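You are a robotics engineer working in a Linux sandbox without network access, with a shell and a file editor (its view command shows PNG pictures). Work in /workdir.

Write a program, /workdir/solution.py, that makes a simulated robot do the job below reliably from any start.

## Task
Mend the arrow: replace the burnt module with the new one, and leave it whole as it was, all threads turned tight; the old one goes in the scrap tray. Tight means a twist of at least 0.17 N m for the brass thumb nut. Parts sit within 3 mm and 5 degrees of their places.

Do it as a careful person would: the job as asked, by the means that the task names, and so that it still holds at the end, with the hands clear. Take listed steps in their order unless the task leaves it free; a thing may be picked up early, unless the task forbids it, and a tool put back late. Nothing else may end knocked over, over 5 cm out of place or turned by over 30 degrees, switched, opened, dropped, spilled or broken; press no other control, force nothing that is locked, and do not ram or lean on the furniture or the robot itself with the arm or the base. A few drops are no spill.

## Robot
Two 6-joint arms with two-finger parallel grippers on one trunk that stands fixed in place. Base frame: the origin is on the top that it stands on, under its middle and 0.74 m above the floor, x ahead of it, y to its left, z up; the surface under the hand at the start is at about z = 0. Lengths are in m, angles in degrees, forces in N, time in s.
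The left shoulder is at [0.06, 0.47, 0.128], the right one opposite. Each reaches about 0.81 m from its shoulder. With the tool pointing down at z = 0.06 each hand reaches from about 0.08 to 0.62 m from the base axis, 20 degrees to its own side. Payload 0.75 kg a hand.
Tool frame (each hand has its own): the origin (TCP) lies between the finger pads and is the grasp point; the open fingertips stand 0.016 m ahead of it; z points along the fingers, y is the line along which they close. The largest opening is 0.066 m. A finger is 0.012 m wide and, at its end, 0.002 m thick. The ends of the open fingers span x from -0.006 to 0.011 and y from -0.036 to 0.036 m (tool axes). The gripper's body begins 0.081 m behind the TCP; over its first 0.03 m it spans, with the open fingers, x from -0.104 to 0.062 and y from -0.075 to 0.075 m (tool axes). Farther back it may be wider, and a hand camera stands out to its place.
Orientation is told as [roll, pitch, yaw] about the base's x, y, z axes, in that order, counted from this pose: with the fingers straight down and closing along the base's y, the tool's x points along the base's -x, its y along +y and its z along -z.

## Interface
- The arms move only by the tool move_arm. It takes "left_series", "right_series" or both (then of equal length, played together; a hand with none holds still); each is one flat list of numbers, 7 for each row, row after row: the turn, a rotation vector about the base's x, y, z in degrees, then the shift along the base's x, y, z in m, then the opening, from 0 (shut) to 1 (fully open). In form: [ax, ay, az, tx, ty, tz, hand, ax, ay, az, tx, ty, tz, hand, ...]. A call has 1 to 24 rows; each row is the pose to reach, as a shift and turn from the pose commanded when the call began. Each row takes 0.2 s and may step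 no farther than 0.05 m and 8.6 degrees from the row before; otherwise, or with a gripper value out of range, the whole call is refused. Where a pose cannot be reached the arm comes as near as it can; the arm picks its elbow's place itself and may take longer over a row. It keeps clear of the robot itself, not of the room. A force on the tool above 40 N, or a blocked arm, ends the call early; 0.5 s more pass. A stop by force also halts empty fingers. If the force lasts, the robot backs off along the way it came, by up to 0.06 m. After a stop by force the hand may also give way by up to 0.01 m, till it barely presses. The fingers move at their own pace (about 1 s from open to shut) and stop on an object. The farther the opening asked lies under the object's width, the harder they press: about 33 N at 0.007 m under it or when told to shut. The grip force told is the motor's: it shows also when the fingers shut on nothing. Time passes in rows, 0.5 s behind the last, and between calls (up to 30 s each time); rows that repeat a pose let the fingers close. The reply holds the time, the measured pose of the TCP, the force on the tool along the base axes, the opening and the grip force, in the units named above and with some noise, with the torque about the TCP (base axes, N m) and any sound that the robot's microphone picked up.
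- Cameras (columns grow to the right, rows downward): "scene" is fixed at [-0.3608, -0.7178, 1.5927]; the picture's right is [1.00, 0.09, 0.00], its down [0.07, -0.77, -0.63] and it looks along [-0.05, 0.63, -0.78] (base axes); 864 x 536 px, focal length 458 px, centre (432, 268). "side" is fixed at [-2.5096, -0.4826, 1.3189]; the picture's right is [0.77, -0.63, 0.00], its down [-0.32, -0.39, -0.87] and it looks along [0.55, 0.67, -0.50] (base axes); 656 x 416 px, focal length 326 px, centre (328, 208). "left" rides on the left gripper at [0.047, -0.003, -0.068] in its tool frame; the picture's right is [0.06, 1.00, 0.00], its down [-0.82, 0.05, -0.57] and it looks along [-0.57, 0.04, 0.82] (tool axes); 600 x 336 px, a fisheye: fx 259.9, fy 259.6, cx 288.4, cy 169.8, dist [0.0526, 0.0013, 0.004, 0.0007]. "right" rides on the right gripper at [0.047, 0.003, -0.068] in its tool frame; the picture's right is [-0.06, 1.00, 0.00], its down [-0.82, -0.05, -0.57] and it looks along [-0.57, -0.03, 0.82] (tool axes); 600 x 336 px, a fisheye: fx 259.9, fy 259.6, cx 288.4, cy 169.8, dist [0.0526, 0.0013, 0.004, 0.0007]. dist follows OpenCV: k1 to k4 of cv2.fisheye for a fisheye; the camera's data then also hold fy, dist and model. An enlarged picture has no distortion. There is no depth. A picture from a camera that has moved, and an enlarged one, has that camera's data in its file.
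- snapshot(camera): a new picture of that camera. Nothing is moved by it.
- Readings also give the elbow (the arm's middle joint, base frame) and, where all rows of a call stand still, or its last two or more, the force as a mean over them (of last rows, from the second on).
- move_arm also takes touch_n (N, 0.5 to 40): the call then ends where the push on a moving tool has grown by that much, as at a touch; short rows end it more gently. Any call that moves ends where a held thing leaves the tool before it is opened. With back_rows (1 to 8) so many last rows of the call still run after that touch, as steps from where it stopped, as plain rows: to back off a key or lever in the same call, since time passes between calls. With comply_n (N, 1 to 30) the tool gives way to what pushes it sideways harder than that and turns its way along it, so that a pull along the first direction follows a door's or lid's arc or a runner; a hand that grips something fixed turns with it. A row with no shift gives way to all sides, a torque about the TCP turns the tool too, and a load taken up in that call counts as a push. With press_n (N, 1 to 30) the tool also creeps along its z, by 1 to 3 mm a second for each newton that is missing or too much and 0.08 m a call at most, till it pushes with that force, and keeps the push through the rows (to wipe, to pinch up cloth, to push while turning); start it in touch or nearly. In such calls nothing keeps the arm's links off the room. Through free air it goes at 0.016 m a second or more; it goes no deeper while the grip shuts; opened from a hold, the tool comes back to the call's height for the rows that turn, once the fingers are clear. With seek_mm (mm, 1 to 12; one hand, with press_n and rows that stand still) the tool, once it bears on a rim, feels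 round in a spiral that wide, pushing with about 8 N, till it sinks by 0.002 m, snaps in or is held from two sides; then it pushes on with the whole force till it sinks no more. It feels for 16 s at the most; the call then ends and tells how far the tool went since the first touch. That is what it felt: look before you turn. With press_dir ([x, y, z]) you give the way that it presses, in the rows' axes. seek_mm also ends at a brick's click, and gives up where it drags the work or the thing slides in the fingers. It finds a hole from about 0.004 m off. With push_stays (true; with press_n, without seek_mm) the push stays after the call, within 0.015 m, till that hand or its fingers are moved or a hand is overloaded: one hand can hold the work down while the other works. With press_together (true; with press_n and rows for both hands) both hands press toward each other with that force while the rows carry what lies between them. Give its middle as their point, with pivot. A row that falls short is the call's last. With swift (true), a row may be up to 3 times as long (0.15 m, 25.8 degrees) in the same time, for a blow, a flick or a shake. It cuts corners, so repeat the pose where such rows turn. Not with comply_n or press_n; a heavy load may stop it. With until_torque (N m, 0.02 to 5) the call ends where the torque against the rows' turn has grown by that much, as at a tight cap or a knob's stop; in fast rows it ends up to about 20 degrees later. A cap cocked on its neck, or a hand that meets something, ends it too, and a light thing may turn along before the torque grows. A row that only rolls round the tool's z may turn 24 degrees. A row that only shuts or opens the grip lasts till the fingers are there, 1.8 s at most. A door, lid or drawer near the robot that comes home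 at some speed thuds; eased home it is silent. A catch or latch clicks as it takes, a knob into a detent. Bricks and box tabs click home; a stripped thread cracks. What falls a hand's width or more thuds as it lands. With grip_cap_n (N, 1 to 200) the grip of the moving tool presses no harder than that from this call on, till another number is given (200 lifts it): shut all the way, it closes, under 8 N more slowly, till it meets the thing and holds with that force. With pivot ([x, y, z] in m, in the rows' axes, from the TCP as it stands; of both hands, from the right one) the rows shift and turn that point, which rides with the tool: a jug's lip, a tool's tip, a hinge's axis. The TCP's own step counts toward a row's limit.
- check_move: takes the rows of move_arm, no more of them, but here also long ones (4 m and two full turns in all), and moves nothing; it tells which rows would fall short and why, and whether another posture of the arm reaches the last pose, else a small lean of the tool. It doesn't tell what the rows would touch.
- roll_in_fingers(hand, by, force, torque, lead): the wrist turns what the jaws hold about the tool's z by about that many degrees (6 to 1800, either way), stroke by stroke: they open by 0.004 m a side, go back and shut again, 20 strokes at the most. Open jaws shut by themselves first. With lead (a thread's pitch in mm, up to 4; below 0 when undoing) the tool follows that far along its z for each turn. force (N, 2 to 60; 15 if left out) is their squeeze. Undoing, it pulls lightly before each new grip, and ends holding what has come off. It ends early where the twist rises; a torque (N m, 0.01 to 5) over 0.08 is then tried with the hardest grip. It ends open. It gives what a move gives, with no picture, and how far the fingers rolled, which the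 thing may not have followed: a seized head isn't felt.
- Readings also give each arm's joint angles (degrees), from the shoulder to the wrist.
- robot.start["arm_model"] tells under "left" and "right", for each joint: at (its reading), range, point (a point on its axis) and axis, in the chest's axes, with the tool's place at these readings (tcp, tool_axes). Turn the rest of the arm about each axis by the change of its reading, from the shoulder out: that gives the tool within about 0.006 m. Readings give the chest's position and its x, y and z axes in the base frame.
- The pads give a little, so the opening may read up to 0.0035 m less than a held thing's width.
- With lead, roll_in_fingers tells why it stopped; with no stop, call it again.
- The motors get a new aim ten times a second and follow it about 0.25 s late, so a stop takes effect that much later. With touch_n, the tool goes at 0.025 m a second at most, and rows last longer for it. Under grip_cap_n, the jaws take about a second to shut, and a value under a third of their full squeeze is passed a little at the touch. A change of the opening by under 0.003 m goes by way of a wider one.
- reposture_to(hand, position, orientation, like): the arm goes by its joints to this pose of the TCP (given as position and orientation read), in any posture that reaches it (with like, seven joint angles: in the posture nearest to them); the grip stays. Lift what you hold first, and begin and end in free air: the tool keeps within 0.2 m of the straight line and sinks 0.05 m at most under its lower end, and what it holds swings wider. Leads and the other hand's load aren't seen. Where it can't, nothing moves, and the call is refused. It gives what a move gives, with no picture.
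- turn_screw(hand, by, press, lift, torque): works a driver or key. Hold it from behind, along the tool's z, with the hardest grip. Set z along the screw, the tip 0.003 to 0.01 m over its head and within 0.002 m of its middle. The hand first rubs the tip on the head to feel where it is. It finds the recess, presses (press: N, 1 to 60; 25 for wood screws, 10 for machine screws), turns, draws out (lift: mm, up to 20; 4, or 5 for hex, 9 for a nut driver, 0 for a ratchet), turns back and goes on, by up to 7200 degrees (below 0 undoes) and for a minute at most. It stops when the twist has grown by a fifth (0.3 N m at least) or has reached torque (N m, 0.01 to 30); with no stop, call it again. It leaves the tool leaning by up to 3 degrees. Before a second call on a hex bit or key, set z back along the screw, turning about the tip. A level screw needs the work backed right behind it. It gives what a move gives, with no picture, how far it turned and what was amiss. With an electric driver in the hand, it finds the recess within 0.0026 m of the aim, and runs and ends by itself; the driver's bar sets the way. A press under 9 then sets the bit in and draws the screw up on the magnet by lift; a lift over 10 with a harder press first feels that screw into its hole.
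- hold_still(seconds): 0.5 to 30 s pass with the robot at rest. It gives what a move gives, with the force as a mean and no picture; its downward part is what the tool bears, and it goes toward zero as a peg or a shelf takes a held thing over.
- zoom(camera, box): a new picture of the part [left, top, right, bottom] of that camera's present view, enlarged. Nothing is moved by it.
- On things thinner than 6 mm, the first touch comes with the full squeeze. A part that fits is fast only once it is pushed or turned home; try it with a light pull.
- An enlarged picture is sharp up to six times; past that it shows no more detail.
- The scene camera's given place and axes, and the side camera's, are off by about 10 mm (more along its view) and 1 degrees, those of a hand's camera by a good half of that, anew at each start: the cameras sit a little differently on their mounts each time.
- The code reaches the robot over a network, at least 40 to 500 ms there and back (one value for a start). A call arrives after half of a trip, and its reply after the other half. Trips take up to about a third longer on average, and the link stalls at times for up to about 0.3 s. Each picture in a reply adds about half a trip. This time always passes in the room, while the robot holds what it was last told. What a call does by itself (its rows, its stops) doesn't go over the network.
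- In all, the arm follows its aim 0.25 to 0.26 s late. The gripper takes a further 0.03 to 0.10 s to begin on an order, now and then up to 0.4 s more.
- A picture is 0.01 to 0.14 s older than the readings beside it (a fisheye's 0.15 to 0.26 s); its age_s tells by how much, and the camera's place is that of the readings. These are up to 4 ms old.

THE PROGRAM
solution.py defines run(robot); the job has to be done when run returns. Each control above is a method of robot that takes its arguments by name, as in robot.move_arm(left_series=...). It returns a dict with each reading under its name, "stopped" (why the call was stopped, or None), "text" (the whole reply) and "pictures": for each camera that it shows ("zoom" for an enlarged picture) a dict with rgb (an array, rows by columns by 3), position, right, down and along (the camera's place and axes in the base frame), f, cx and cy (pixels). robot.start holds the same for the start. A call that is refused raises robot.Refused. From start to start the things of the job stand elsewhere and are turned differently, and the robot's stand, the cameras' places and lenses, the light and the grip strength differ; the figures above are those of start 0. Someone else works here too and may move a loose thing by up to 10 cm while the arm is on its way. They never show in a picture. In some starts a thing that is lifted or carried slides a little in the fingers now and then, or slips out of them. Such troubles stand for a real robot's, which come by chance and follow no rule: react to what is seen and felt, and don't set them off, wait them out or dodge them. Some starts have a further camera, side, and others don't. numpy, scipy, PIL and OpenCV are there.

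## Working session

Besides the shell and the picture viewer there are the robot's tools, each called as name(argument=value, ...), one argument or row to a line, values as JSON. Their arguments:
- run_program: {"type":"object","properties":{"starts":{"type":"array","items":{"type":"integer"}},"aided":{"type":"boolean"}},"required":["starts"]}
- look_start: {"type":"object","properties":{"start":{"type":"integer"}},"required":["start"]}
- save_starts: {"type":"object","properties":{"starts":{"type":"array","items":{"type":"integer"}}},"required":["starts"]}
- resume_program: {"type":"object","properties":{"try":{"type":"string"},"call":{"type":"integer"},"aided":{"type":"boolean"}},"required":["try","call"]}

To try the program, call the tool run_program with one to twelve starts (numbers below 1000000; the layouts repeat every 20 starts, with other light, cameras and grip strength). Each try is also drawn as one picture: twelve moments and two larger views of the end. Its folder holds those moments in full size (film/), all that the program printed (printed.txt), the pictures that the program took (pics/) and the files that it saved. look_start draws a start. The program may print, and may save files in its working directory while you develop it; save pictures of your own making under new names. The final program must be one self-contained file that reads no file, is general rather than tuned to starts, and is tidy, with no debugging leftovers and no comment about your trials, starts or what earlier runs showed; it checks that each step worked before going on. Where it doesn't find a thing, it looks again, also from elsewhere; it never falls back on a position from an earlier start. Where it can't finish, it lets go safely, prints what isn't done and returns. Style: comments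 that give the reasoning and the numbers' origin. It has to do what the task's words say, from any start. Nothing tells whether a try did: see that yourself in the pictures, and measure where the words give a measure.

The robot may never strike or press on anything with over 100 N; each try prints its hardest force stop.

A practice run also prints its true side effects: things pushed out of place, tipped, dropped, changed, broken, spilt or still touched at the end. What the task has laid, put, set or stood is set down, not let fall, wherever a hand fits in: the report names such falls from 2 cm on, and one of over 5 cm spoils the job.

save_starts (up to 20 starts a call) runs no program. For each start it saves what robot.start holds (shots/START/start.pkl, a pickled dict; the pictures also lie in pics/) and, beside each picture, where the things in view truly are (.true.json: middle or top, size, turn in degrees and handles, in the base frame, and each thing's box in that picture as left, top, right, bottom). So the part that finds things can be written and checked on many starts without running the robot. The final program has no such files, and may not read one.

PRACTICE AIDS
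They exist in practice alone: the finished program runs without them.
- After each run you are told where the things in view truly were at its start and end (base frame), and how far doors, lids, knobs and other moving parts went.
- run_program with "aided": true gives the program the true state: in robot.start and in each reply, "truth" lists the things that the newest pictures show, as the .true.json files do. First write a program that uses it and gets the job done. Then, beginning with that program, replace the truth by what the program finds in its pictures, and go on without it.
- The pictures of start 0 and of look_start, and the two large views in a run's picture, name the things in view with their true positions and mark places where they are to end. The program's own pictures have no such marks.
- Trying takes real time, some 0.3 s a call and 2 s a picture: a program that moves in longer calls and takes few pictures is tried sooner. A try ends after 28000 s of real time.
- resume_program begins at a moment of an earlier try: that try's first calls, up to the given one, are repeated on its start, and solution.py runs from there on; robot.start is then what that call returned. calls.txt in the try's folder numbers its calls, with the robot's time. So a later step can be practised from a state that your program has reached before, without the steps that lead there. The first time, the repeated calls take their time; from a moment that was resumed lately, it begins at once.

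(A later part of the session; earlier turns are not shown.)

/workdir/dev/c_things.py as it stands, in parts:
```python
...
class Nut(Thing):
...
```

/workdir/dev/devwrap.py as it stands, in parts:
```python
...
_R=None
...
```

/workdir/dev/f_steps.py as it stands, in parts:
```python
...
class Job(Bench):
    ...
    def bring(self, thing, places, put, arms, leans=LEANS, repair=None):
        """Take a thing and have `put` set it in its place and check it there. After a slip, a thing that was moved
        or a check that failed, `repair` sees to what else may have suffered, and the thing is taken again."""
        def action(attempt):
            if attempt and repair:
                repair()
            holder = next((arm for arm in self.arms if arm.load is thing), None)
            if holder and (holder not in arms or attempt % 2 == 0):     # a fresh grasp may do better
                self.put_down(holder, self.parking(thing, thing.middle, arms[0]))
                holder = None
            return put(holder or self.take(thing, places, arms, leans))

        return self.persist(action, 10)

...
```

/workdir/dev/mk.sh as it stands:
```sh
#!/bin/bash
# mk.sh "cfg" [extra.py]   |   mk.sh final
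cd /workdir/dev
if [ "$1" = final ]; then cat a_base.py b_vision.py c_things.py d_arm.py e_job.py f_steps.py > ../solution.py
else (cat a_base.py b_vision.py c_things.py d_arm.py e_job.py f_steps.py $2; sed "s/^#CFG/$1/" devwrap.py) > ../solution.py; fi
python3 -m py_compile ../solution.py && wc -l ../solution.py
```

```bash
cd /workdir/dev; grep -v "^  File\|^    " ../runs/055_start715/trace.txt | tail -30 | cut -c1-190; echo ======; sed -n 199,235p ../runs/053_start715/trace.txt | cut -c1-190
```

```text
[251]   fit#108 thumb nut 1.00/16 (145.0,-12.2,42.8,y15.1,t83.2) d=[-0.11  0.89  0.2   0.03 -0.02  0.04] s=0.9 
[251]   held False [-0.06  7.   -9.04] tilt 89.6 
[252] travel right (279.9,2.5,51.0,y90.4,t15.4) miss [-0.45  0.39  4.28  0.08 -0.11 -0.02] q [ 67.  51.  44.  -3.  99. -20.] sag [-0.08 -1.15 -0.56  0.04  0.   -0.24] 
[253]   fit#109 thumb nut 1.00/16 (272.5,0.9,47.2,y17.4,t89.9) d=[-0.08  0.57  0.6  -0.04 -0.01  0.02] s=0.9 
[253]   held False [-0.06  7.   -9.04] tilt 89.6 
[255]   set_down 6.3 -> (280.3,3.2,21.6,y90.8,t15.2) F [ 2.4  9.1 10.9] load (273.4,0.7,12.9,y58.8,t89.8) 
[259]   fit#111 thumb nut 0.82/65 (273.3,29.6,13.1,y38.6,t89.9) d=[-0.21 28.85  0.76  0.1  -0.13 -0.45] s=1.2 
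[261] travel right (260.0,-446.4,220.0,y0.0,t0.0) miss [-2.73 -0.52  6.24  0.17 -1.44  0.1 ] q [  6. -31. 119.   4.  90.  10.] sag [-0.09 -0.06 -0.65  0.07  0.14 -0.02] 
[262] travel left (280.3,29.7,110.0,y0.5,t0.0) miss [ -6.11   1.13 -13.21   1.65   0.87  -0.61] q [64. 30. 72. -3. 84. 64.] sag [-0.11 -0.81 -0.96  0.07 -0.19  0.07] 
[263]   fit#112 thumb nut 0.87/69 (273.0,29.2,12.2,y-64.7,t90.0) d=[-0.25 -0.41 -0.11 -0.01 -0.01  0.94] s=1.2 
[263] FOUND thumb nut (273.0,29.2,12.2,y-64.7,t90.0) back 0.405 
[263] plan thumb nut 80 places -> left (-10.7,-0.0,12.8,y180.0,t50.0) <5s>
[265] travel left (285.8,29.5,56.7,y-178.7,t40.0) miss [ 1.19 -1.39 -3.44 -0.09 -0.45  0.33] q [  51.   51.   52.   29.  106. -127.] sag [-0.14 -1.04 -0.96  0.16  0.49  0.03] 
[266]   fit#113 thumb nut 0.75/59 (271.6,28.1,13.4,y-155.0,t89.9) d=[-1.43 -1.09  1.13 -0.02  0.05  0.71] s=0.8 
[266]   fit#114 thumb nut 0.81/64 (271.2,28.1,13.1,y-5.6,t90.0) d=[-1.79 -1.06  0.78 -0.   -0.02 -0.43] s=0.8 
[268]   settle [ 0.53  0.7  -0.09  0.46  0.74 -0.23] 
[269]   fit#115 thumb nut 0.80/64 (271.7,28.3,13.2,y0.4,t90.0) d=[ 0.07  0.16  0.9   0.   -0.03 -1.48] s=0.7 
[273]   settle [-0.41  0.4  -0.81 -0.37  0.63 -0.18] 
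[274]   fit#116 thumb nut 0.75/61 (271.6,28.4,13.3,y-165.8,t90.0) d=[-0.12  0.16  0.98 -0.    0.02  2.29] s=0.5 
[277]   settle [-0.58 -0.13 -0.95  0.17 -0.35 -0.16] 
[278] GRIP thumb nut left 0.0235 (283.7,29.0,23.4,y-177.4,t39.5) 
[280]   fit#117 thumb nut 0.85/40 (272.1,28.7,30.9,y-73.7,t90.0) d=[ 0.33 -0.08 -0.33  0.   -0.12 -0.04] s=0.8 
[280]   held True [  2.52   0.12 -15.58] tilt 50.4 
[282] travel left (334.0,45.9,48.3,y136.1,t32.4) miss [ 1.41  0.48  6.33 -0.71  0.02  0.66] q [  60.   19.  106.  -24.   29. -146.] sag [-0.07 -0.71 -0.79 -0.13  0.05  0.44] 
[283]   fit#118 thumb nut 0.87/41 (339.9,41.9,40.5,y-43.1,t17.4) d=[ 0.05  0.11  0.27 -0.12 -0.08  0.02] s=1.0 
[283]   held True [  2.4    0.   -15.33] tilt 50.2 
[285]   set_down 5.7 -> (336.0,42.2,19.4,y136.4,t33.0) F [-0.5  1.6  6.8] load (340.5,37.7,5.3,y-43.7,t17.2) 
[289]   fit#119 thumb nut 1.00/48 (342.5,35.0,0.2,y-43.5,t0.1) d=[ 0.52 -1.37  0.23 -0.05 -0.02  0.  ] s=0.7 
Traceback (most recent call last):
AssertionError: replay differs
======
[212] Trying again: the thumb nut slipped out of the fingers.
[215] RECOVER None 
[216] travel left (215.8,-28.6,110.0,y-48.7,t0.0) miss [-0.58  0.03 -6.78  0.91  0.2   0.  ] q [72. 37. 59. -3. 89. 24.] sag [-0.06 -1.44 -0.62  0.05 -0.17 -0.14] 
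[217]   fit#100 thumb nut 0.48/38 (317.5,-172.2,5.4,y39.6,t0.3) d=[ 1.54 -6.24  1.92 -0.22 -0.14 -0.39] s=2.9 
[217]   fit#101 thumb nut 0.51/40 (317.3,-171.4,7.2,y43.7,t4.1) d=[ 1.34 -5.42  7.16 -1.96 -3.64  3.61] s=5.1 
[217]   fit#103 thumb nut 0.55/44 (304.0,-173.8,16.1,y-25.2,t90.0) d=[ 0.03 -2.31  0.36 -0.03 -0.05  4.82] s=3.2 
[217]   fit#104 thumb nut 0.56/44 (304.3,-174.2,14.7,y33.7,t87.2) d=[ 0.39 -2.74  2.39  1.5  -2.4   3.59] s=5.2 
[217]   fit#105 thumb nut 0.41/33 (317.3,-82.9,16.3,y-29.8,t89.9) d=[ 2.4  -1.64  0.56 -0.04 -0.07  0.61] s=2.4 
[217]   fit#106 thumb nut 0.52/41 (317.8,-82.7,16.5,y-6.6,t84.1) d=[ 2.86 -1.44  4.2  -0.96 -5.81  5.71] s=5.1 
[218] travel left (260.0,446.6,220.0,y0.0,t0.0) miss [-2.39 -1.42  5.1  -0.13 -1.55 -0.22] q [  7. -31. 120.  -3.  94.   7.] sag [-0.61  0.04 -0.63  0.11 -0.08 -0.47] 
[219] travel right (309.7,-169.8,110.0,y71.3,t0.0) miss [ 0.23 -0.35 -4.27 -0.8   0.66 -0.26] q [ 50.  11. 100.   4.  70. -18.] sag [ 0.02 -0.98 -0.42  0.07 -0.46 -0.14] 
[221] travel right (310.4,-81.7,110.0,y71.3,t0.0) miss [-0.44  0.68 -2.49 -0.04  0.02 -0.02] q [ 57.  23.  81.   4.  75. -11.] sag [-0.07 -1.19 -0.57  0.07 -0.14 -0.25] 
[222]   fit#115 thumb nut 0.59/41 (146.7,-3.6,10.2,y59.9,t0.3) d=[ 4.69 -3.62 -1.77 -0.16 -0.2  -0.14] s=2.5 
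[222]   fit#116 thumb nut 0.64/47 (139.6,1.3,2.4,y64.2,t4.8) d=[-2.39  1.33  2.36 -1.38  4.59  4.09] s=4.5 
[222]   fit#119 thumb nut 0.43/27 (138.1,-5.5,12.2,y59.2,t86.7) d=[ 0.58 -0.18 -0.09  2.8  -1.85  5.37] s=5.2 
[223] travel right (260.0,-446.4,220.0,y0.0,t0.0) miss [-1.64 -0.12  5.02  0.26 -1.53  0.23] q [  6. -31. 119.   4.  90.   9.] sag [-0.01  0.18 -0.53  0.07  0.    0.05] 
[225] travel left (146.7,-3.6,110.0,y-138.7,t0.0) miss [  1.79   5.65 -12.49   1.36   0.35   0.15] q [ 79.  27.  77.  -3.  81. -59.] sag [ 0.01 -0.37 -1.92  0.07  0.62 -0.07] 
[226]   fit#125 thumb nut 0.63/50 (144.6,-12.6,23.7,y30.9,t89.9) d=[ 3.57  3.39 -0.51  0.06 -0.09 -0.64] s=1.4 
[226]   fit#126 thumb nut 0.65/51 (141.9,-16.3,14.5,y177.4,t83.5) d=[ 0.89 -0.26  2.2   0.09  6.47 -3.71] s=4.5 
[226]   fit#127 thumb nut 0.45/33 (301.7,-81.9,16.4,y-57.4,t90.0) d=[ 0.56 -2.7   0.63 -0.08 -0.06 -6.12] s=2.7 
[226]   fit#128 thumb nut 0.45/33 (301.9,-82.1,16.2,y-38.9,t89.6) d=[ 0.77 -2.93  3.86 -0.3  -0.42 -6.05] s=4.9 
[227] travel left (151.6,-12.7,110.0,y-18.6,t0.0) miss [-0.52 -2.89  0.47 -0.08  0.02 -0.27] q [79. 29. 71. -3. 84. 60.] sag [ 0.01 -0.89 -0.97  0.03  0.26  0.1 ] 
[228]   fit#133 thumb nut 0.51/40 (155.2,-14.8,0.6,y30.9,t1.8) d=[-0.78 -2.83  0.61 -1.53  1.02  0.95] s=3.3 
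[228]   fit#134 thumb nut 0.43/34 (150.7,-12.0,24.7,y2.4,t89.9) d=[ 1.71 -0.01  0.45  0.   -0.06 -0.05] s=1.6 
[228]   fit#135 thumb nut 0.61/48 (151.3,-11.0,12.1,y-2.5,t76.5) d=[  2.33   0.98  -0.21  -0.28 -13.5   -2.54] s=3.8 
[228]   fit#136 thumb nut 0.49/38 (315.3,-84.3,15.7,y108.0,t90.0) d=[ 1.3   0.67 -0.03  0.02  0.   14.13] s=3.0 
[228]   fit#137 thumb nut 0.60/48 (314.0,-81.4,13.3,y-93.4,t74.0) d=[  0.02   3.6    1.04 -16.02   0.5   -3.16] s=5.2 
[229] travel left (260.0,446.6,220.0,y0.0,t0.0) miss [-2.29  0.29  5.45 -0.01 -0.96 -0.05] q [  6. -31. 120.  -3.  95.   7.] sag [-0.09  0.21 -0.97  0.14 -0.18  0.05] 
[230] travel right (313.6,-77.5,110.0,y101.2,t0.0) miss [ 0.31  1.59 -9.79 -1.15  0.57 -0.  ] q [ 57.  25.  79.   4.  77. -41.] sag [ 0.07 -1.29 -0.1   0.18 -0.43 -0.12] 
[232] travel right (260.0,-446.4,220.0,y0.0,t0.0) miss [-1.22  1.08  2.9   0.38 -1.24  0.34] q [  7. -31. 119.   4.  90.   9.] sag [-0.04 -0.2  -0.28 -0.05 -0.07  0.11] 
[235] travel left (157.7,-12.0,110.0,y131.2,t0.0) miss [ -0.73  -0.62 -11.12   1.12   0.26   0.1 ] q [  78.   30.   72.   -3.   83. -150.] sag [ 0.04 -1.17 -0.45  0.08 -0.15  0.09] 
[236]   fit#148 thumb nut 0.43/34 (150.0,-10.8,11.7,y31.3,t0.0) d=[ 2.02 -0.81 -0.28 -0.02 -0.03  1.34] s=1.6 
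[236]   fit#149 thumb nut 0.49/39 (148.6,-7.9,-0.3,y27.1,t4.8) d=[ 0.6   2.13 -0.32 -3.18 -3.64 -2.95] s=3.9 
[236]   fit#150 thumb nut 0.91/72 (144.6,-12.0,24.3,y-21.9,t90.0) d=[ 5.59 -2.04  0.1  -0.02 -0.05  0.43] s=1.2 
[236]   fit#152 thumb nut 0.77/61 (139.9,92.8,2.7,y162.9,t71.2) d=[13.45 -1.82 -9.62 12.53 15.25 44.28] s=4.6 
[236] FOUND thumb nut (144.6,-12.0,24.3,y-21.9,t90.0) back 0.405 <26s>
[236] plan thumb nut 80 places -> None 
```

```bash
cd /workdir/dev; cat > x17.py <<'EOF'


_nut_model=Nut.model
def _late_model(self,eye,glaring=False):
    rows=_nut_model(self,eye,glaring)
    return rows[:6] if glaring and _R.old else rows
Nut.model=_late_model
EOF
./mk.sh "RESUME=('053_start715',0);REPLAY=293;UNTIL=1" x17.py
```

```text
2136 ../solution.py
```

resume_program(
  try="053_start715",
  call=293,
  aided=true,
)

```text
start 715: the program ran to its end; ended at 979 s after 150 calls; force stops 0; side effects: none; picture: runs/056_start715/film.png
truly, at the start (base frame, m): arrow sign board middle [0.153, 0.023, 0.024], turned -92.0 degrees; grey hood middle [0.151, -0.052, 0.026], turned -92.0 degrees; new module middle [0.369, 0.169, 0.01], turned -3.0 degrees; scrap tray top [0.345, -0.115, 0.004], turned -90.0 degrees; scrap tray middle [0.345, -0.115, 0.012], turned -90.0 degrees; arrow sign leaflet middle [0.539, -0.041, 0.133], turned -89.0 degrees; orange neon curl middle [0.391, -0.34, 0.008], turned -98.0 degrees; blue neon vee middle [0.294, -0.315, 0.008], turned -86.0 degrees; long blue neon stroke middle [0.195, -0.315, 0.008], turned -93.0 degrees; yellow neon reel middle [0.545, 0.405, 0.018], turned -138.0 degrees; cocktail sign leaflet middle [0.569, -0.53, 0.133], turned -90.0 degrees; marked clear plate middle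 [0.27, -0.53, 0.005], turned -90.0 degrees
truly, at the end (base frame, m): arrow sign board middle [0.151, 0.025, 0.024], turned -93.0 degrees; grey hood middle [0.147, -0.05, 0.026], turned -93.0 degrees; new module middle [0.369, 0.169, 0.01], turned -3.0 degrees; brass thumb nut middle [0.274, 0.008, 0.007], turned 131.0 degrees; scrap tray top [0.345, -0.116, 0.004], turned -89.0 degrees; scrap tray middle [0.345, -0.116, 0.012], turned -89.0 degrees; marked clear plate middle [0.27, -0.53, 0.005], turned -90.0 degrees; blue neon vee middle [0.294, -0.315, 0.008], turned -86.0 degrees; long blue neon stroke middle [0.195, -0.315, 0.008], turned -93.0 degrees; arrow sign leaflet middle [0.539, -0.041, 0.133], turned -89.0 degrees; orange neon curl middle [0.391, -0.34, 0.008], turned -98.0 degrees; cocktail sign leaflet middle [0.569, -0.53, 0.133], turned -90.0 degrees; gel glue bottle middle [0.385, -0.725, 0.061], turned -90.0 degrees
Trying again: the thumb nut slipped out of the fingers.
Trying again: the thumb nut slipped out of the fingers.
Trying again: the thumb nut slipped out of the fingers.
Trying again: the thumb nut slipped out of the fingers.
The arrow is mended.
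```

```bash
cd /workdir/dev; awk -F'[][]' '$2>=291' ../runs/056_start715/trace.txt | grep -v "settle" | cut -c1-170 | grep -v "fit#.* 0\.[0-5]" | head -120
```

```text
[291] FOUND thumb nut (342.4,34.9,14.2,y135.3,t0.0) back 0.405 
[291] plan thumb nut 80 places -> left (4.5,0.0,-6.4,y0.0,t30.0) <6s>
[292] travel left (339.2,38.0,48.0,y135.4,t30.0) miss [ 2.96 -1.08  4.72 -0.34 -0.24  0.31] q [  59.   21.  101.  -19.   33. -152.] sag [-0.03 -0.77 -0.35 -0.09 -0.26  0.
[298] GRIP thumb nut left 0.0237 (338.8,39.1,21.0,y135.4,t29.9) 
[299]   STOP stopped in row 9 (left hand): the held thing left the tool; the commanded pose is now the measured one
[299] Trying again: the thumb nut slipped out of the fingers.
[303] RECOVER [('arrow sig', [0.151, 0.025, 0.024], -93.0, 0), ('grey hood', [0.147, -0.05, 0.026], -93.0, 0), ('new modul', [0.369, 0.169, 0.01], -3.0, 0), ('brass thu',
[304] travel left (342.3,36.9,110.0,y165.5,t0.0) miss [-0.57  0.55 -4.31  0.27  0.02 -0.5 ] q [  57.   35.   63.   -3.   87. -138.] sag [-0.1  -0.83 -1.09  0.11  0.33  0.
[305] FOUND thumb nut (340.3,34.2,14.6,y134.2,t0.1) back 0.405 
[305] plan thumb nut 80 places -> left (4.5,0.0,-6.4,y0.0,t30.0) <6s>
[306] travel left (337.2,37.5,48.5,y134.2,t30.0) miss [ 2.95  0.31  1.58 -0.26  0.1   0.95] q [  59.   21.  102.  -18.   32. -154.] sag [-0.1  -0.83 -0.73  0.32  0.06 -0.
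[312] GRIP thumb nut left 0.0234 (336.3,37.9,20.9,y133.9,t30.3) 
[314]   held True [-1.74  0.06 -7.89] tilt 30.4 
[316] travel left (300.1,90.6,53.1,y-91.1,t41.6) miss [ 1.62  0.2   2.33 -0.13 -1.   -0.53] q [ 45.  13. 120.  61.  35. -98.] sag [-0.01 -0.85 -0.67 -0.16 -0.05  0.44] 
[317]   held True [-1.91 -0.04 -7.6 ] tilt 30.3 
[319]   set_down 5.9 -> (301.8,87.2,23.9,y-91.4,t42.3) F [ 1.3 -0.2  8.4] load (301.8,83.5,16.9,y-91.7,t72.6) 
[324] travel left (300.8,80.0,110.0,y-90.9,t0.0) miss [-2.13  0.46  0.02  0.03  0.19 -0.2 ] q [ 58.  22.  83.  -3.  79. -33.] sag [-0.15 -0.73 -0.96 -0.13  0.24  0.06] 
[325]   fit#134 thumb nut 0.89/70 (301.0,87.7,12.3,y129.7,t90.0) d=[-0.11  0.64 -0.02 -0.   -0.    2.93] s=1.3 
[325] FOUND thumb nut (301.0,87.7,12.3,y129.7,t90.0) back 0.405 
[325] plan thumb nut 80 places -> right (10.7,0.0,12.8,y-0.0,t50.0) <6s>
[326] travel left (260.0,446.6,220.0,y0.0,t0.0) miss [-0.63  1.43  4.97  0.09 -1.16  0.26] q [  6. -31. 120.  -3.  94.   7.] sag [ 0.01  0.2  -0.63  0.09  0.13 -0.04] 
[328] travel right (301.1,74.9,56.8,y90.6,t40.0) miss [ -1.59  -0.94 -10.2   -0.86   0.33   0.24] q [ 60.  34.  83.  41.  32. -54.] sag [-0.01 -1.07 -0.52  0.   -0.01  0.
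[343] GRIP thumb nut right 0.0235 (299.1,78.3,24.8,y92.2,t40.5) 
[345]   held True [  0.6   -0.2  -17.22] tilt 49.4 
[346]   STOP stopped in row 11 (right hand): the held thing left the tool; the commanded pose is now the measured one
[346] Trying again: the thumb nut slipped out of the fingers.
[350] RECOVER [('arrow sig', [0.151, 0.025, 0.024], -93.0, 0), ('grey hood', [0.147, -0.05, 0.026], -93.0, 0), ('new modul', [0.369, 0.169, 0.01], -3.0, 0), ('brass thu',
[351] travel right (260.0,-446.4,220.0,y0.0,t0.0) miss [-2.77 -0.43  1.88  0.11 -0.46 -0.3 ] q [  6. -31. 120.   4.  90.  10.] sag [ 0.08  0.32 -0.9  -0.13 -0.11  0.12] 
[352] travel left (295.0,91.0,110.0,y0.4,t0.0) miss [ 1.89  0.69 -8.53  0.84  0.63 -0.28] q [58. 21. 86. -3. 78. 58.] sag [ 0.25 -1.28 -0.58 -0.08  0.01  0.55] 
[353]   fit#141 thumb nut 0.76/59 (288.9,-69.2,2.1,y62.8,t0.3) d=[ 2.89 -7.21  2.06 -0.29 -0.07  2.79] s=1.9 
[354] travel left (260.0,446.6,220.0,y0.0,t0.0) miss [-3.   -0.73  4.42  0.14 -1.42  0.27] q [  7. -32. 120.  -3.  94.   8.] sag [-0.39  0.23 -0.74  0.24  0.05 -0.34] 
[356] travel right (288.9,-69.2,110.0,y120.1,t0.0) miss [ -1.37  -0.15 -13.57  -1.36   0.56   0.34] q [ 60.  24.  81.   3.  75. -57.] sag [-0.09 -1.09 -0.82  0.12  0.07  
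[357] FOUND thumb nut (289.9,-71.7,12.8,y-37.1,t90.0) back 0.405 <11s>
[357] plan thumb nut 80 places -> None 
[357] plan thumb nut 80 places -> left (-10.5,2.3,7.0,y-105.0,t90.0) 
[359] travel right (260.0,-446.4,220.0,y0.0,t0.0) miss [-0.62  0.28  5.83  0.26 -1.47 -0.18] q [  7. -31. 119.   4.  90.  10.] sag [-0.11  0.03 -0.82  0.03  0.08 -0.17] 
[361] travel left (286.2,-65.3,60.6,y11.5,t15.0) miss [ -1.59   1.3  -17.07   1.56   0.96   0.02] q [ 72.  54.  40. -17.  90.  84.] sag [ 0.08 -1.51  0.04 -0.25 -0.41  0.
[370]   fit#157 thumb nut 0.93/74 (289.6,-73.2,13.6,y-61.9,t89.9) d=[-0.83 -0.7   1.29 -0.12 -0.06 -1.01] s=0.6 
[373] GRIP thumb nut left 0.0133 (285.2,-66.6,24.5,y10.8,t14.6) 
[375]   held False [  0.19  -7.   -11.3 ] tilt 89.9 
[376] travel left (277.0,-0.6,53.2,y11.6,t14.6) miss [ 0.71 -4.02  6.52 -0.53 -0.14 -0.22] q [ 70.  36.  71. -18.  76.  87.] sag [-0.05 -1.16 -0.58 -0.12  0.1   0.  ] 
[377]   held False [  0.19  -7.   -11.3 ] tilt 89.9 
[379]   set_down 7.4 -> (276.8,-1.5,24.4,y11.9,t14.7) F [ 0.1 -3.  10.3] load (281.3,-7.7,13.5,y-63.8,t89.7) 
[384] travel left (287.5,1.3,110.0,y11.5,t0.0) miss [ 1.52  1.53 -2.26  0.4  -0.16  0.1 ] q [64. 36. 60. -3. 88. 76.] sag [-0.   -1.36 -0.91  0.09  0.12  0.24] 
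[385] FOUND thumb nut (289.6,-5.8,12.4,y-16.4,t90.0) back 0.405 
[385] plan thumb nut 80 places -> left (-10.7,-0.0,12.8,y180.0,t50.0) <4s>
[387] travel left (287.1,6.8,56.9,y-78.8,t40.0) miss [ 1.11 -2.79  7.34 -1.   -0.25  0.01] q [ 59.  19. 108.  40.  23. -56.] sag [ 0.04 -0.85 -0.56 -0.79  0.08  0.94] 
[388]   fit#163 thumb nut 0.80/63 (289.5,-6.0,13.1,y-79.5,t90.0) d=[-0.16 -0.17  0.77 -0.03 -0.01  0.92] s=0.7 
[394]   fit#165 thumb nut 0.84/68 (289.2,-7.4,13.1,y-81.0,t90.0) d=[-0.15 -1.12  0.81 -0.02 -0.    1.06] s=0.5 
[402] GRIP thumb nut left 0.0237 (285.8,4.5,25.4,y-76.9,t40.2) 
[404]   held True [  1.07   0.07 -17.33] tilt 49.4 
[406] travel left (334.3,31.4,49.2,y-123.1,t31.4) miss [-1.36 -1.26  2.08 -0.22  0.41 -0.08] q [ 67.  52.  47. -28. 103. -56.] sag [-0.02 -1.22 -0.28  0.03 -0.2   0.12] 
[407]   held True [  1.1    0.09 -17.63] tilt 49.0 
[409]   set_down 6.1 -> (333.4,30.6,18.8,y-122.8,t30.7) F [-1.2  0.1  6.9] load (337.8,37.4,3.1,y56.6,t18.3) 
[413]   fit#169 thumb nut 0.73/70 (339.8,38.9,1.8,y56.3,t0.1) d=[ 0.69 -0.44  1.8  -0.   -0.06 -0.23] s=0.7 
[414] travel left (339.8,38.9,110.0,y-123.4,t0.0) miss [ 1.77  0.06  3.37 -0.03 -0.32  0.6 ] q [ 57.  34.  63.  -3.  87. -66.] sag [-0.04 -1.41 -0.29  0.06 -0.17 -0.45] 
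[415] FOUND thumb nut (339.5,39.0,-0.2,y55.1,t0.0) back 0.405 
[415] plan thumb nut 80 places -> left (-0.0,0.0,21.0,y0.0,t0.0) 
[417] travel left (339.5,39.0,49.8,y55.1,t0.0) miss [ 0.26 -0.29  2.7  -0.24 -0.1  -0.57] q [ 57.  36.  70.  -3.  77. 111.] sag [-0.02 -1.14 -0.23  0.01 -0.25  0.13] 
[433] GRIP thumb nut left 0.0235 (339.0,41.6,21.0,y54.4,t0.4) 
[435]   held True [ -0.82   0.09 -21.3 ] tilt 0.1 
[436] travel left (280.6,0.6,51.3,y54.4,t0.1) miss [ 1.78 -1.72  6.61 -0.54 -0.04  0.2 ] q [ 64.  37.  68.  -2.  79. 119.] sag [ 0.15 -1.29  0.14 -0.16 -0.48  0.17] 
[437]   held True [ -0.82   0.11 -21.29] tilt 0.2 
[439]   set_down 5.1 -> (280.8,1.6,22.1,y54.6,t0.3) F [ 1.7 -2.1 11.4] load (280.2,0.9,0.8,y54.5,t0.2) 
[443] CHECKPOINT 1 undo_nut [('arrow sig', [0.151, 0.025, 0.024], -93.0, 0), ('grey hood', [0.147, -0.05, 0.026], -93.0, 0), ('new modul', [0.369, 0.169, 0.01], -3.0, 0),
[443] The arrow is mended.
```

```bash
cd /workdir/dev; for r in 053_start712 053_start713 047_start554; do echo "=== $r"; awk '/===== fit_hood/,/Trying/' ../runs/$r/trace.txt | grep -v "fit#" | tail -18 | cut -c1-190; done; cat t87.py
```

```text
=== 053_start712
[333]   held True [  0.34   0.15 -27.42] tilt 0.3 
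[333]   over_seat [ 1.4  -2.11 48.65 -0.15 -0.26  0.1 ] 
[334]   settle [ 0.37 -0.74  0.57  0.13 -0.47  0.11] 
[335]   held True [  0.33   0.16 -27.4 ] tilt 0.3 
[335]   over_seat [ 0.42 -0.32 47.83  0.43 -0.07  0.12] 
[336]   held True [  0.35   0.18 -27.42] tilt 0.3 
[336]   over_seat [ 0.22 -0.33 47.67  0.48 -0.02  0.1 ] 
[347]   settle [-1.55  1.25  1.09 -0.37  0.78 -0.02] 
[348]   held True [  0.23   0.1  -27.31] tilt 0.4 
[348]   over_seat [-1.72 -0.66 11.5  -1.26  0.21 -0.09] 
[352]   settle [-0.24  0.05  1.46  0.02  0.2   0.19] 
[353]   held True [  0.21   0.1  -27.29] tilt 0.4 
[353]   over_seat [-0.2   0.01 12.47 -0.1   0.04  0.2 ] 
[354]   set_down 12.5 -> (225.2,12.4,48.3,y34.5,t1.8) F [ 0.  -0.5 17.1] load (225.8,11.9,21.0,y-55.5,t1.7) 
[355]   press left 6 -> (225.3,12.3,48.3,y34.4,t1.6) F [-2.   9.  10.8] other [0.1 0.3 0.9] 
[356]   held True [ -0.69   0.04 -27.14] tilt 3.6 
[356]   over_seat [ 5.45 -2.97  8.54 -3.72 -1.52 -0.1 ] 
[356] Trying again: the hood has not gone all the way down.
=== 053_start713
[289]   held True [ -0.55   0.21 -31.8 ] tilt 0.4 
[289]   over_seat [ 2.24  0.27 46.91  0.1   0.1   0.23] 
[290]   settle [-0.25 -0.08  0.66  0.59  0.15 -0.07] 
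[291]   held True [ -0.56   0.17 -31.78] tilt 0.3 
[291]   over_seat [ 0.05 -0.22 47.75 -0.12  0.62 -0.12] 
[292]   held True [ -0.56   0.17 -31.79] tilt 0.3 
[292]   over_seat [ 0.51 -0.   47.99 -0.09  0.61 -0.09] 
[294]   settle [ 0.37 -0.01 -0.42 -0.2   0.07 -0.01] 
[295]   held True [ -0.57   0.18 -31.79] tilt 0.4 
[295]   over_seat [-1.38 -0.43 10.27 -0.19 -0.01 -0.05] 
[299]   settle [ 0.17  0.5  -0.82 -0.13  0.17 -0.05] 
[300]   held True [ -0.62   0.17 -31.74] tilt 0.4 
[300]   over_seat [-0.51  0.18 10.21 -0.2  -0.19 -0.09] 
[301]   set_down 10.2 -> (187.5,16.9,47.4,y6.1,t1.2) F [ 0.  -0.2 10.2] load (186.9,16.3,15.6,y-83.7,t0.8) 
[302]   press left 6 -> (187.6,16.9,47.3,y6.1,t1.2) F [-0.3  0.4  9.8] other [-0.3 -0.5  0.7] 
[303]   held True [ -0.55   0.13 -31.67] tilt 0.3 
[303]   over_seat [ 1.94  0.64  3.24  0.19 -0.99 -0.26] 
[303] Trying again: the hood has not gone all the way down.
=== 047_start554
[272] GRIP hood left 0.0472 (179.6,161.1,25.7,y3.9,t0.1) 
[274]   held True [  0.72  -0.03 -25.85] tilt 0.2 
[276] travel left (333.4,78.2,84.7,y4.5,t0.1) miss [ 0.8  -2.12 -3.9  -0.21 -0.03  0.47] q [54. 27. 79.  3. 72. 58.] sag [ 0.08 -0.72  0.14 -0.1  -0.82 -0.11] 
[277]   held True [  0.48   0.02 -25.68] tilt 0.0 
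[277]   over_seat [ 1.58  1.1  43.25  0.03 -0.53  1.2 ] 
[278]   settle [-0.12  0.47 -1.62 -0.    0.19  0.13] 
[279]   held True [  0.5    0.03 -25.7 ] tilt 0.0 
[279]   over_seat [-0.99 -0.05 44.79 -0.27  0.06  0.04] 
[280]   held True [  0.49   0.03 -25.7 ] tilt 0.0 
[280]   over_seat [-0.53  0.24 45.23 -0.21  0.    0.06] 
[289]   settle [ 0.08  0.2   1.35  0.05 -0.03 -0.07] 
[290]   held True [  0.42  -0.03 -25.61] tilt 0.1 
[290]   over_seat [ 0.35 -0.35 12.19  0.09  0.22 -0.04] 
[291]   set_down 12.2 -> (334.6,73.3,45.2,y3.7,t1.6) F [ 1.3 -0.7 13.4] load (335.5,72.8,19.6,y-86.5,t1.6) 
[292]   press left 6 -> (334.7,73.3,45.2,y3.7,t1.6) F [-0.5  1.9 11.5] other [-0.7  0.2  0.2] 
[293]   held True [ -1.     0.01 -25.51] tilt 6.0 
[293]   over_seat [ 4.71  0.6   7.44 -5.07 -1.34 -0.1 ] 
[293] Trying again: the hood has not gone all the way down.
import re,glob,numpy as np,sys
np.set_printoptions(precision=2,suppress=True)
step,name=sys.argv[1:3]
for d in sorted(glob.glob('/workdir/runs/04[5-7]_start*')+glob.glob('/workdir/runs/05[3-9]_start*')):
    try: T=open(d+'/trace.txt').read()
    except: continue
    if '===== '+step not in T: continue
    L=T.split('===== '+step)[1].split('=====')[0].split('\n')
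    for i,l in enumerate(L):
        if 'set_down' in l and 'over_seat' in L[i-1]:
            after=np.array(re.search(r'load \(([-\d.]+),([-\d.]+),([-\d.]+)',l).groups(),float)
            j=i-1; ov=np.array(re.search(r'\[([^\]]*)\]\s*(<\d+s>)?\s*$',L[j]).group(1).split(),float)
            s=max(k for k in range(j) if 'sign' in L[k]); b=np.array(re.search(r'\(([-\d.]+),([-\d.]+),([-\d.]+),y([-\d.]+)',L[s]).groups(),float)
            n=max(k for k in range(j) if name in L[k] and 'fit#' in L[k]); before=np.array(re.search(r'\(([-\d.]+),([-\d.]+),([-\d.]+)',L[n]).groups(),float)
            c,sn=np.cos(np.radians(b[3])),np.sin(np.radians(b[3]))
            st=(after-before)[:2]; stray=np.array([c*st[0]+sn*st[1],-sn*st[0]+c*st[1]]); tot=ov[:2]+stray
            k=next((k for k in range(i,min(i+12,len(L))) if 'over_seat' in L[k] or 'off_seat' in L[k]),None)
            res=L[k].split('_seat')[1] if k else L[i+2]
            print(d[-12:],'aligned',ov[[0,1,2,5]],'total',tot,'z %.1f'%(ov[2]+after[2]-before[2]),res[:62],'FAIL' if k and 'Trying' in L[k+1] else '')
```

```bash
cd /workdir/dev; sed -i 's/return self.persist(action, 10)/return self.persist(action, 15)/' f_steps.py; ./mk.sh ""; cat sum.sh
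```

```text
2129 ../solution.py
#!/bin/bash
# short summary of runs
for d in /workdir/runs/$1*; do echo "== $(basename $d) $(stat -c %y $d/trace.txt | cut -c12-19) $(grep -c 'fit#' $d/trace.txt) fits"; grep -a "Trying\|STOP\|Stopped\|Error\|TWIST\|mended\|HEARD [^ps]\|held False\|over_seat None\|CHECKPOINT" $d/trace.txt | sed 's/\(CHECKPOINT [0-9]\).*/\1/; s/the readings are from after the stop//' | cut -c1-170 | awk '/CHECKPOINT/{printf "%s%s ",$1,$3; next}{print ""; printf "   %s",$0; print ""}' | grep -v '^$'; done
```

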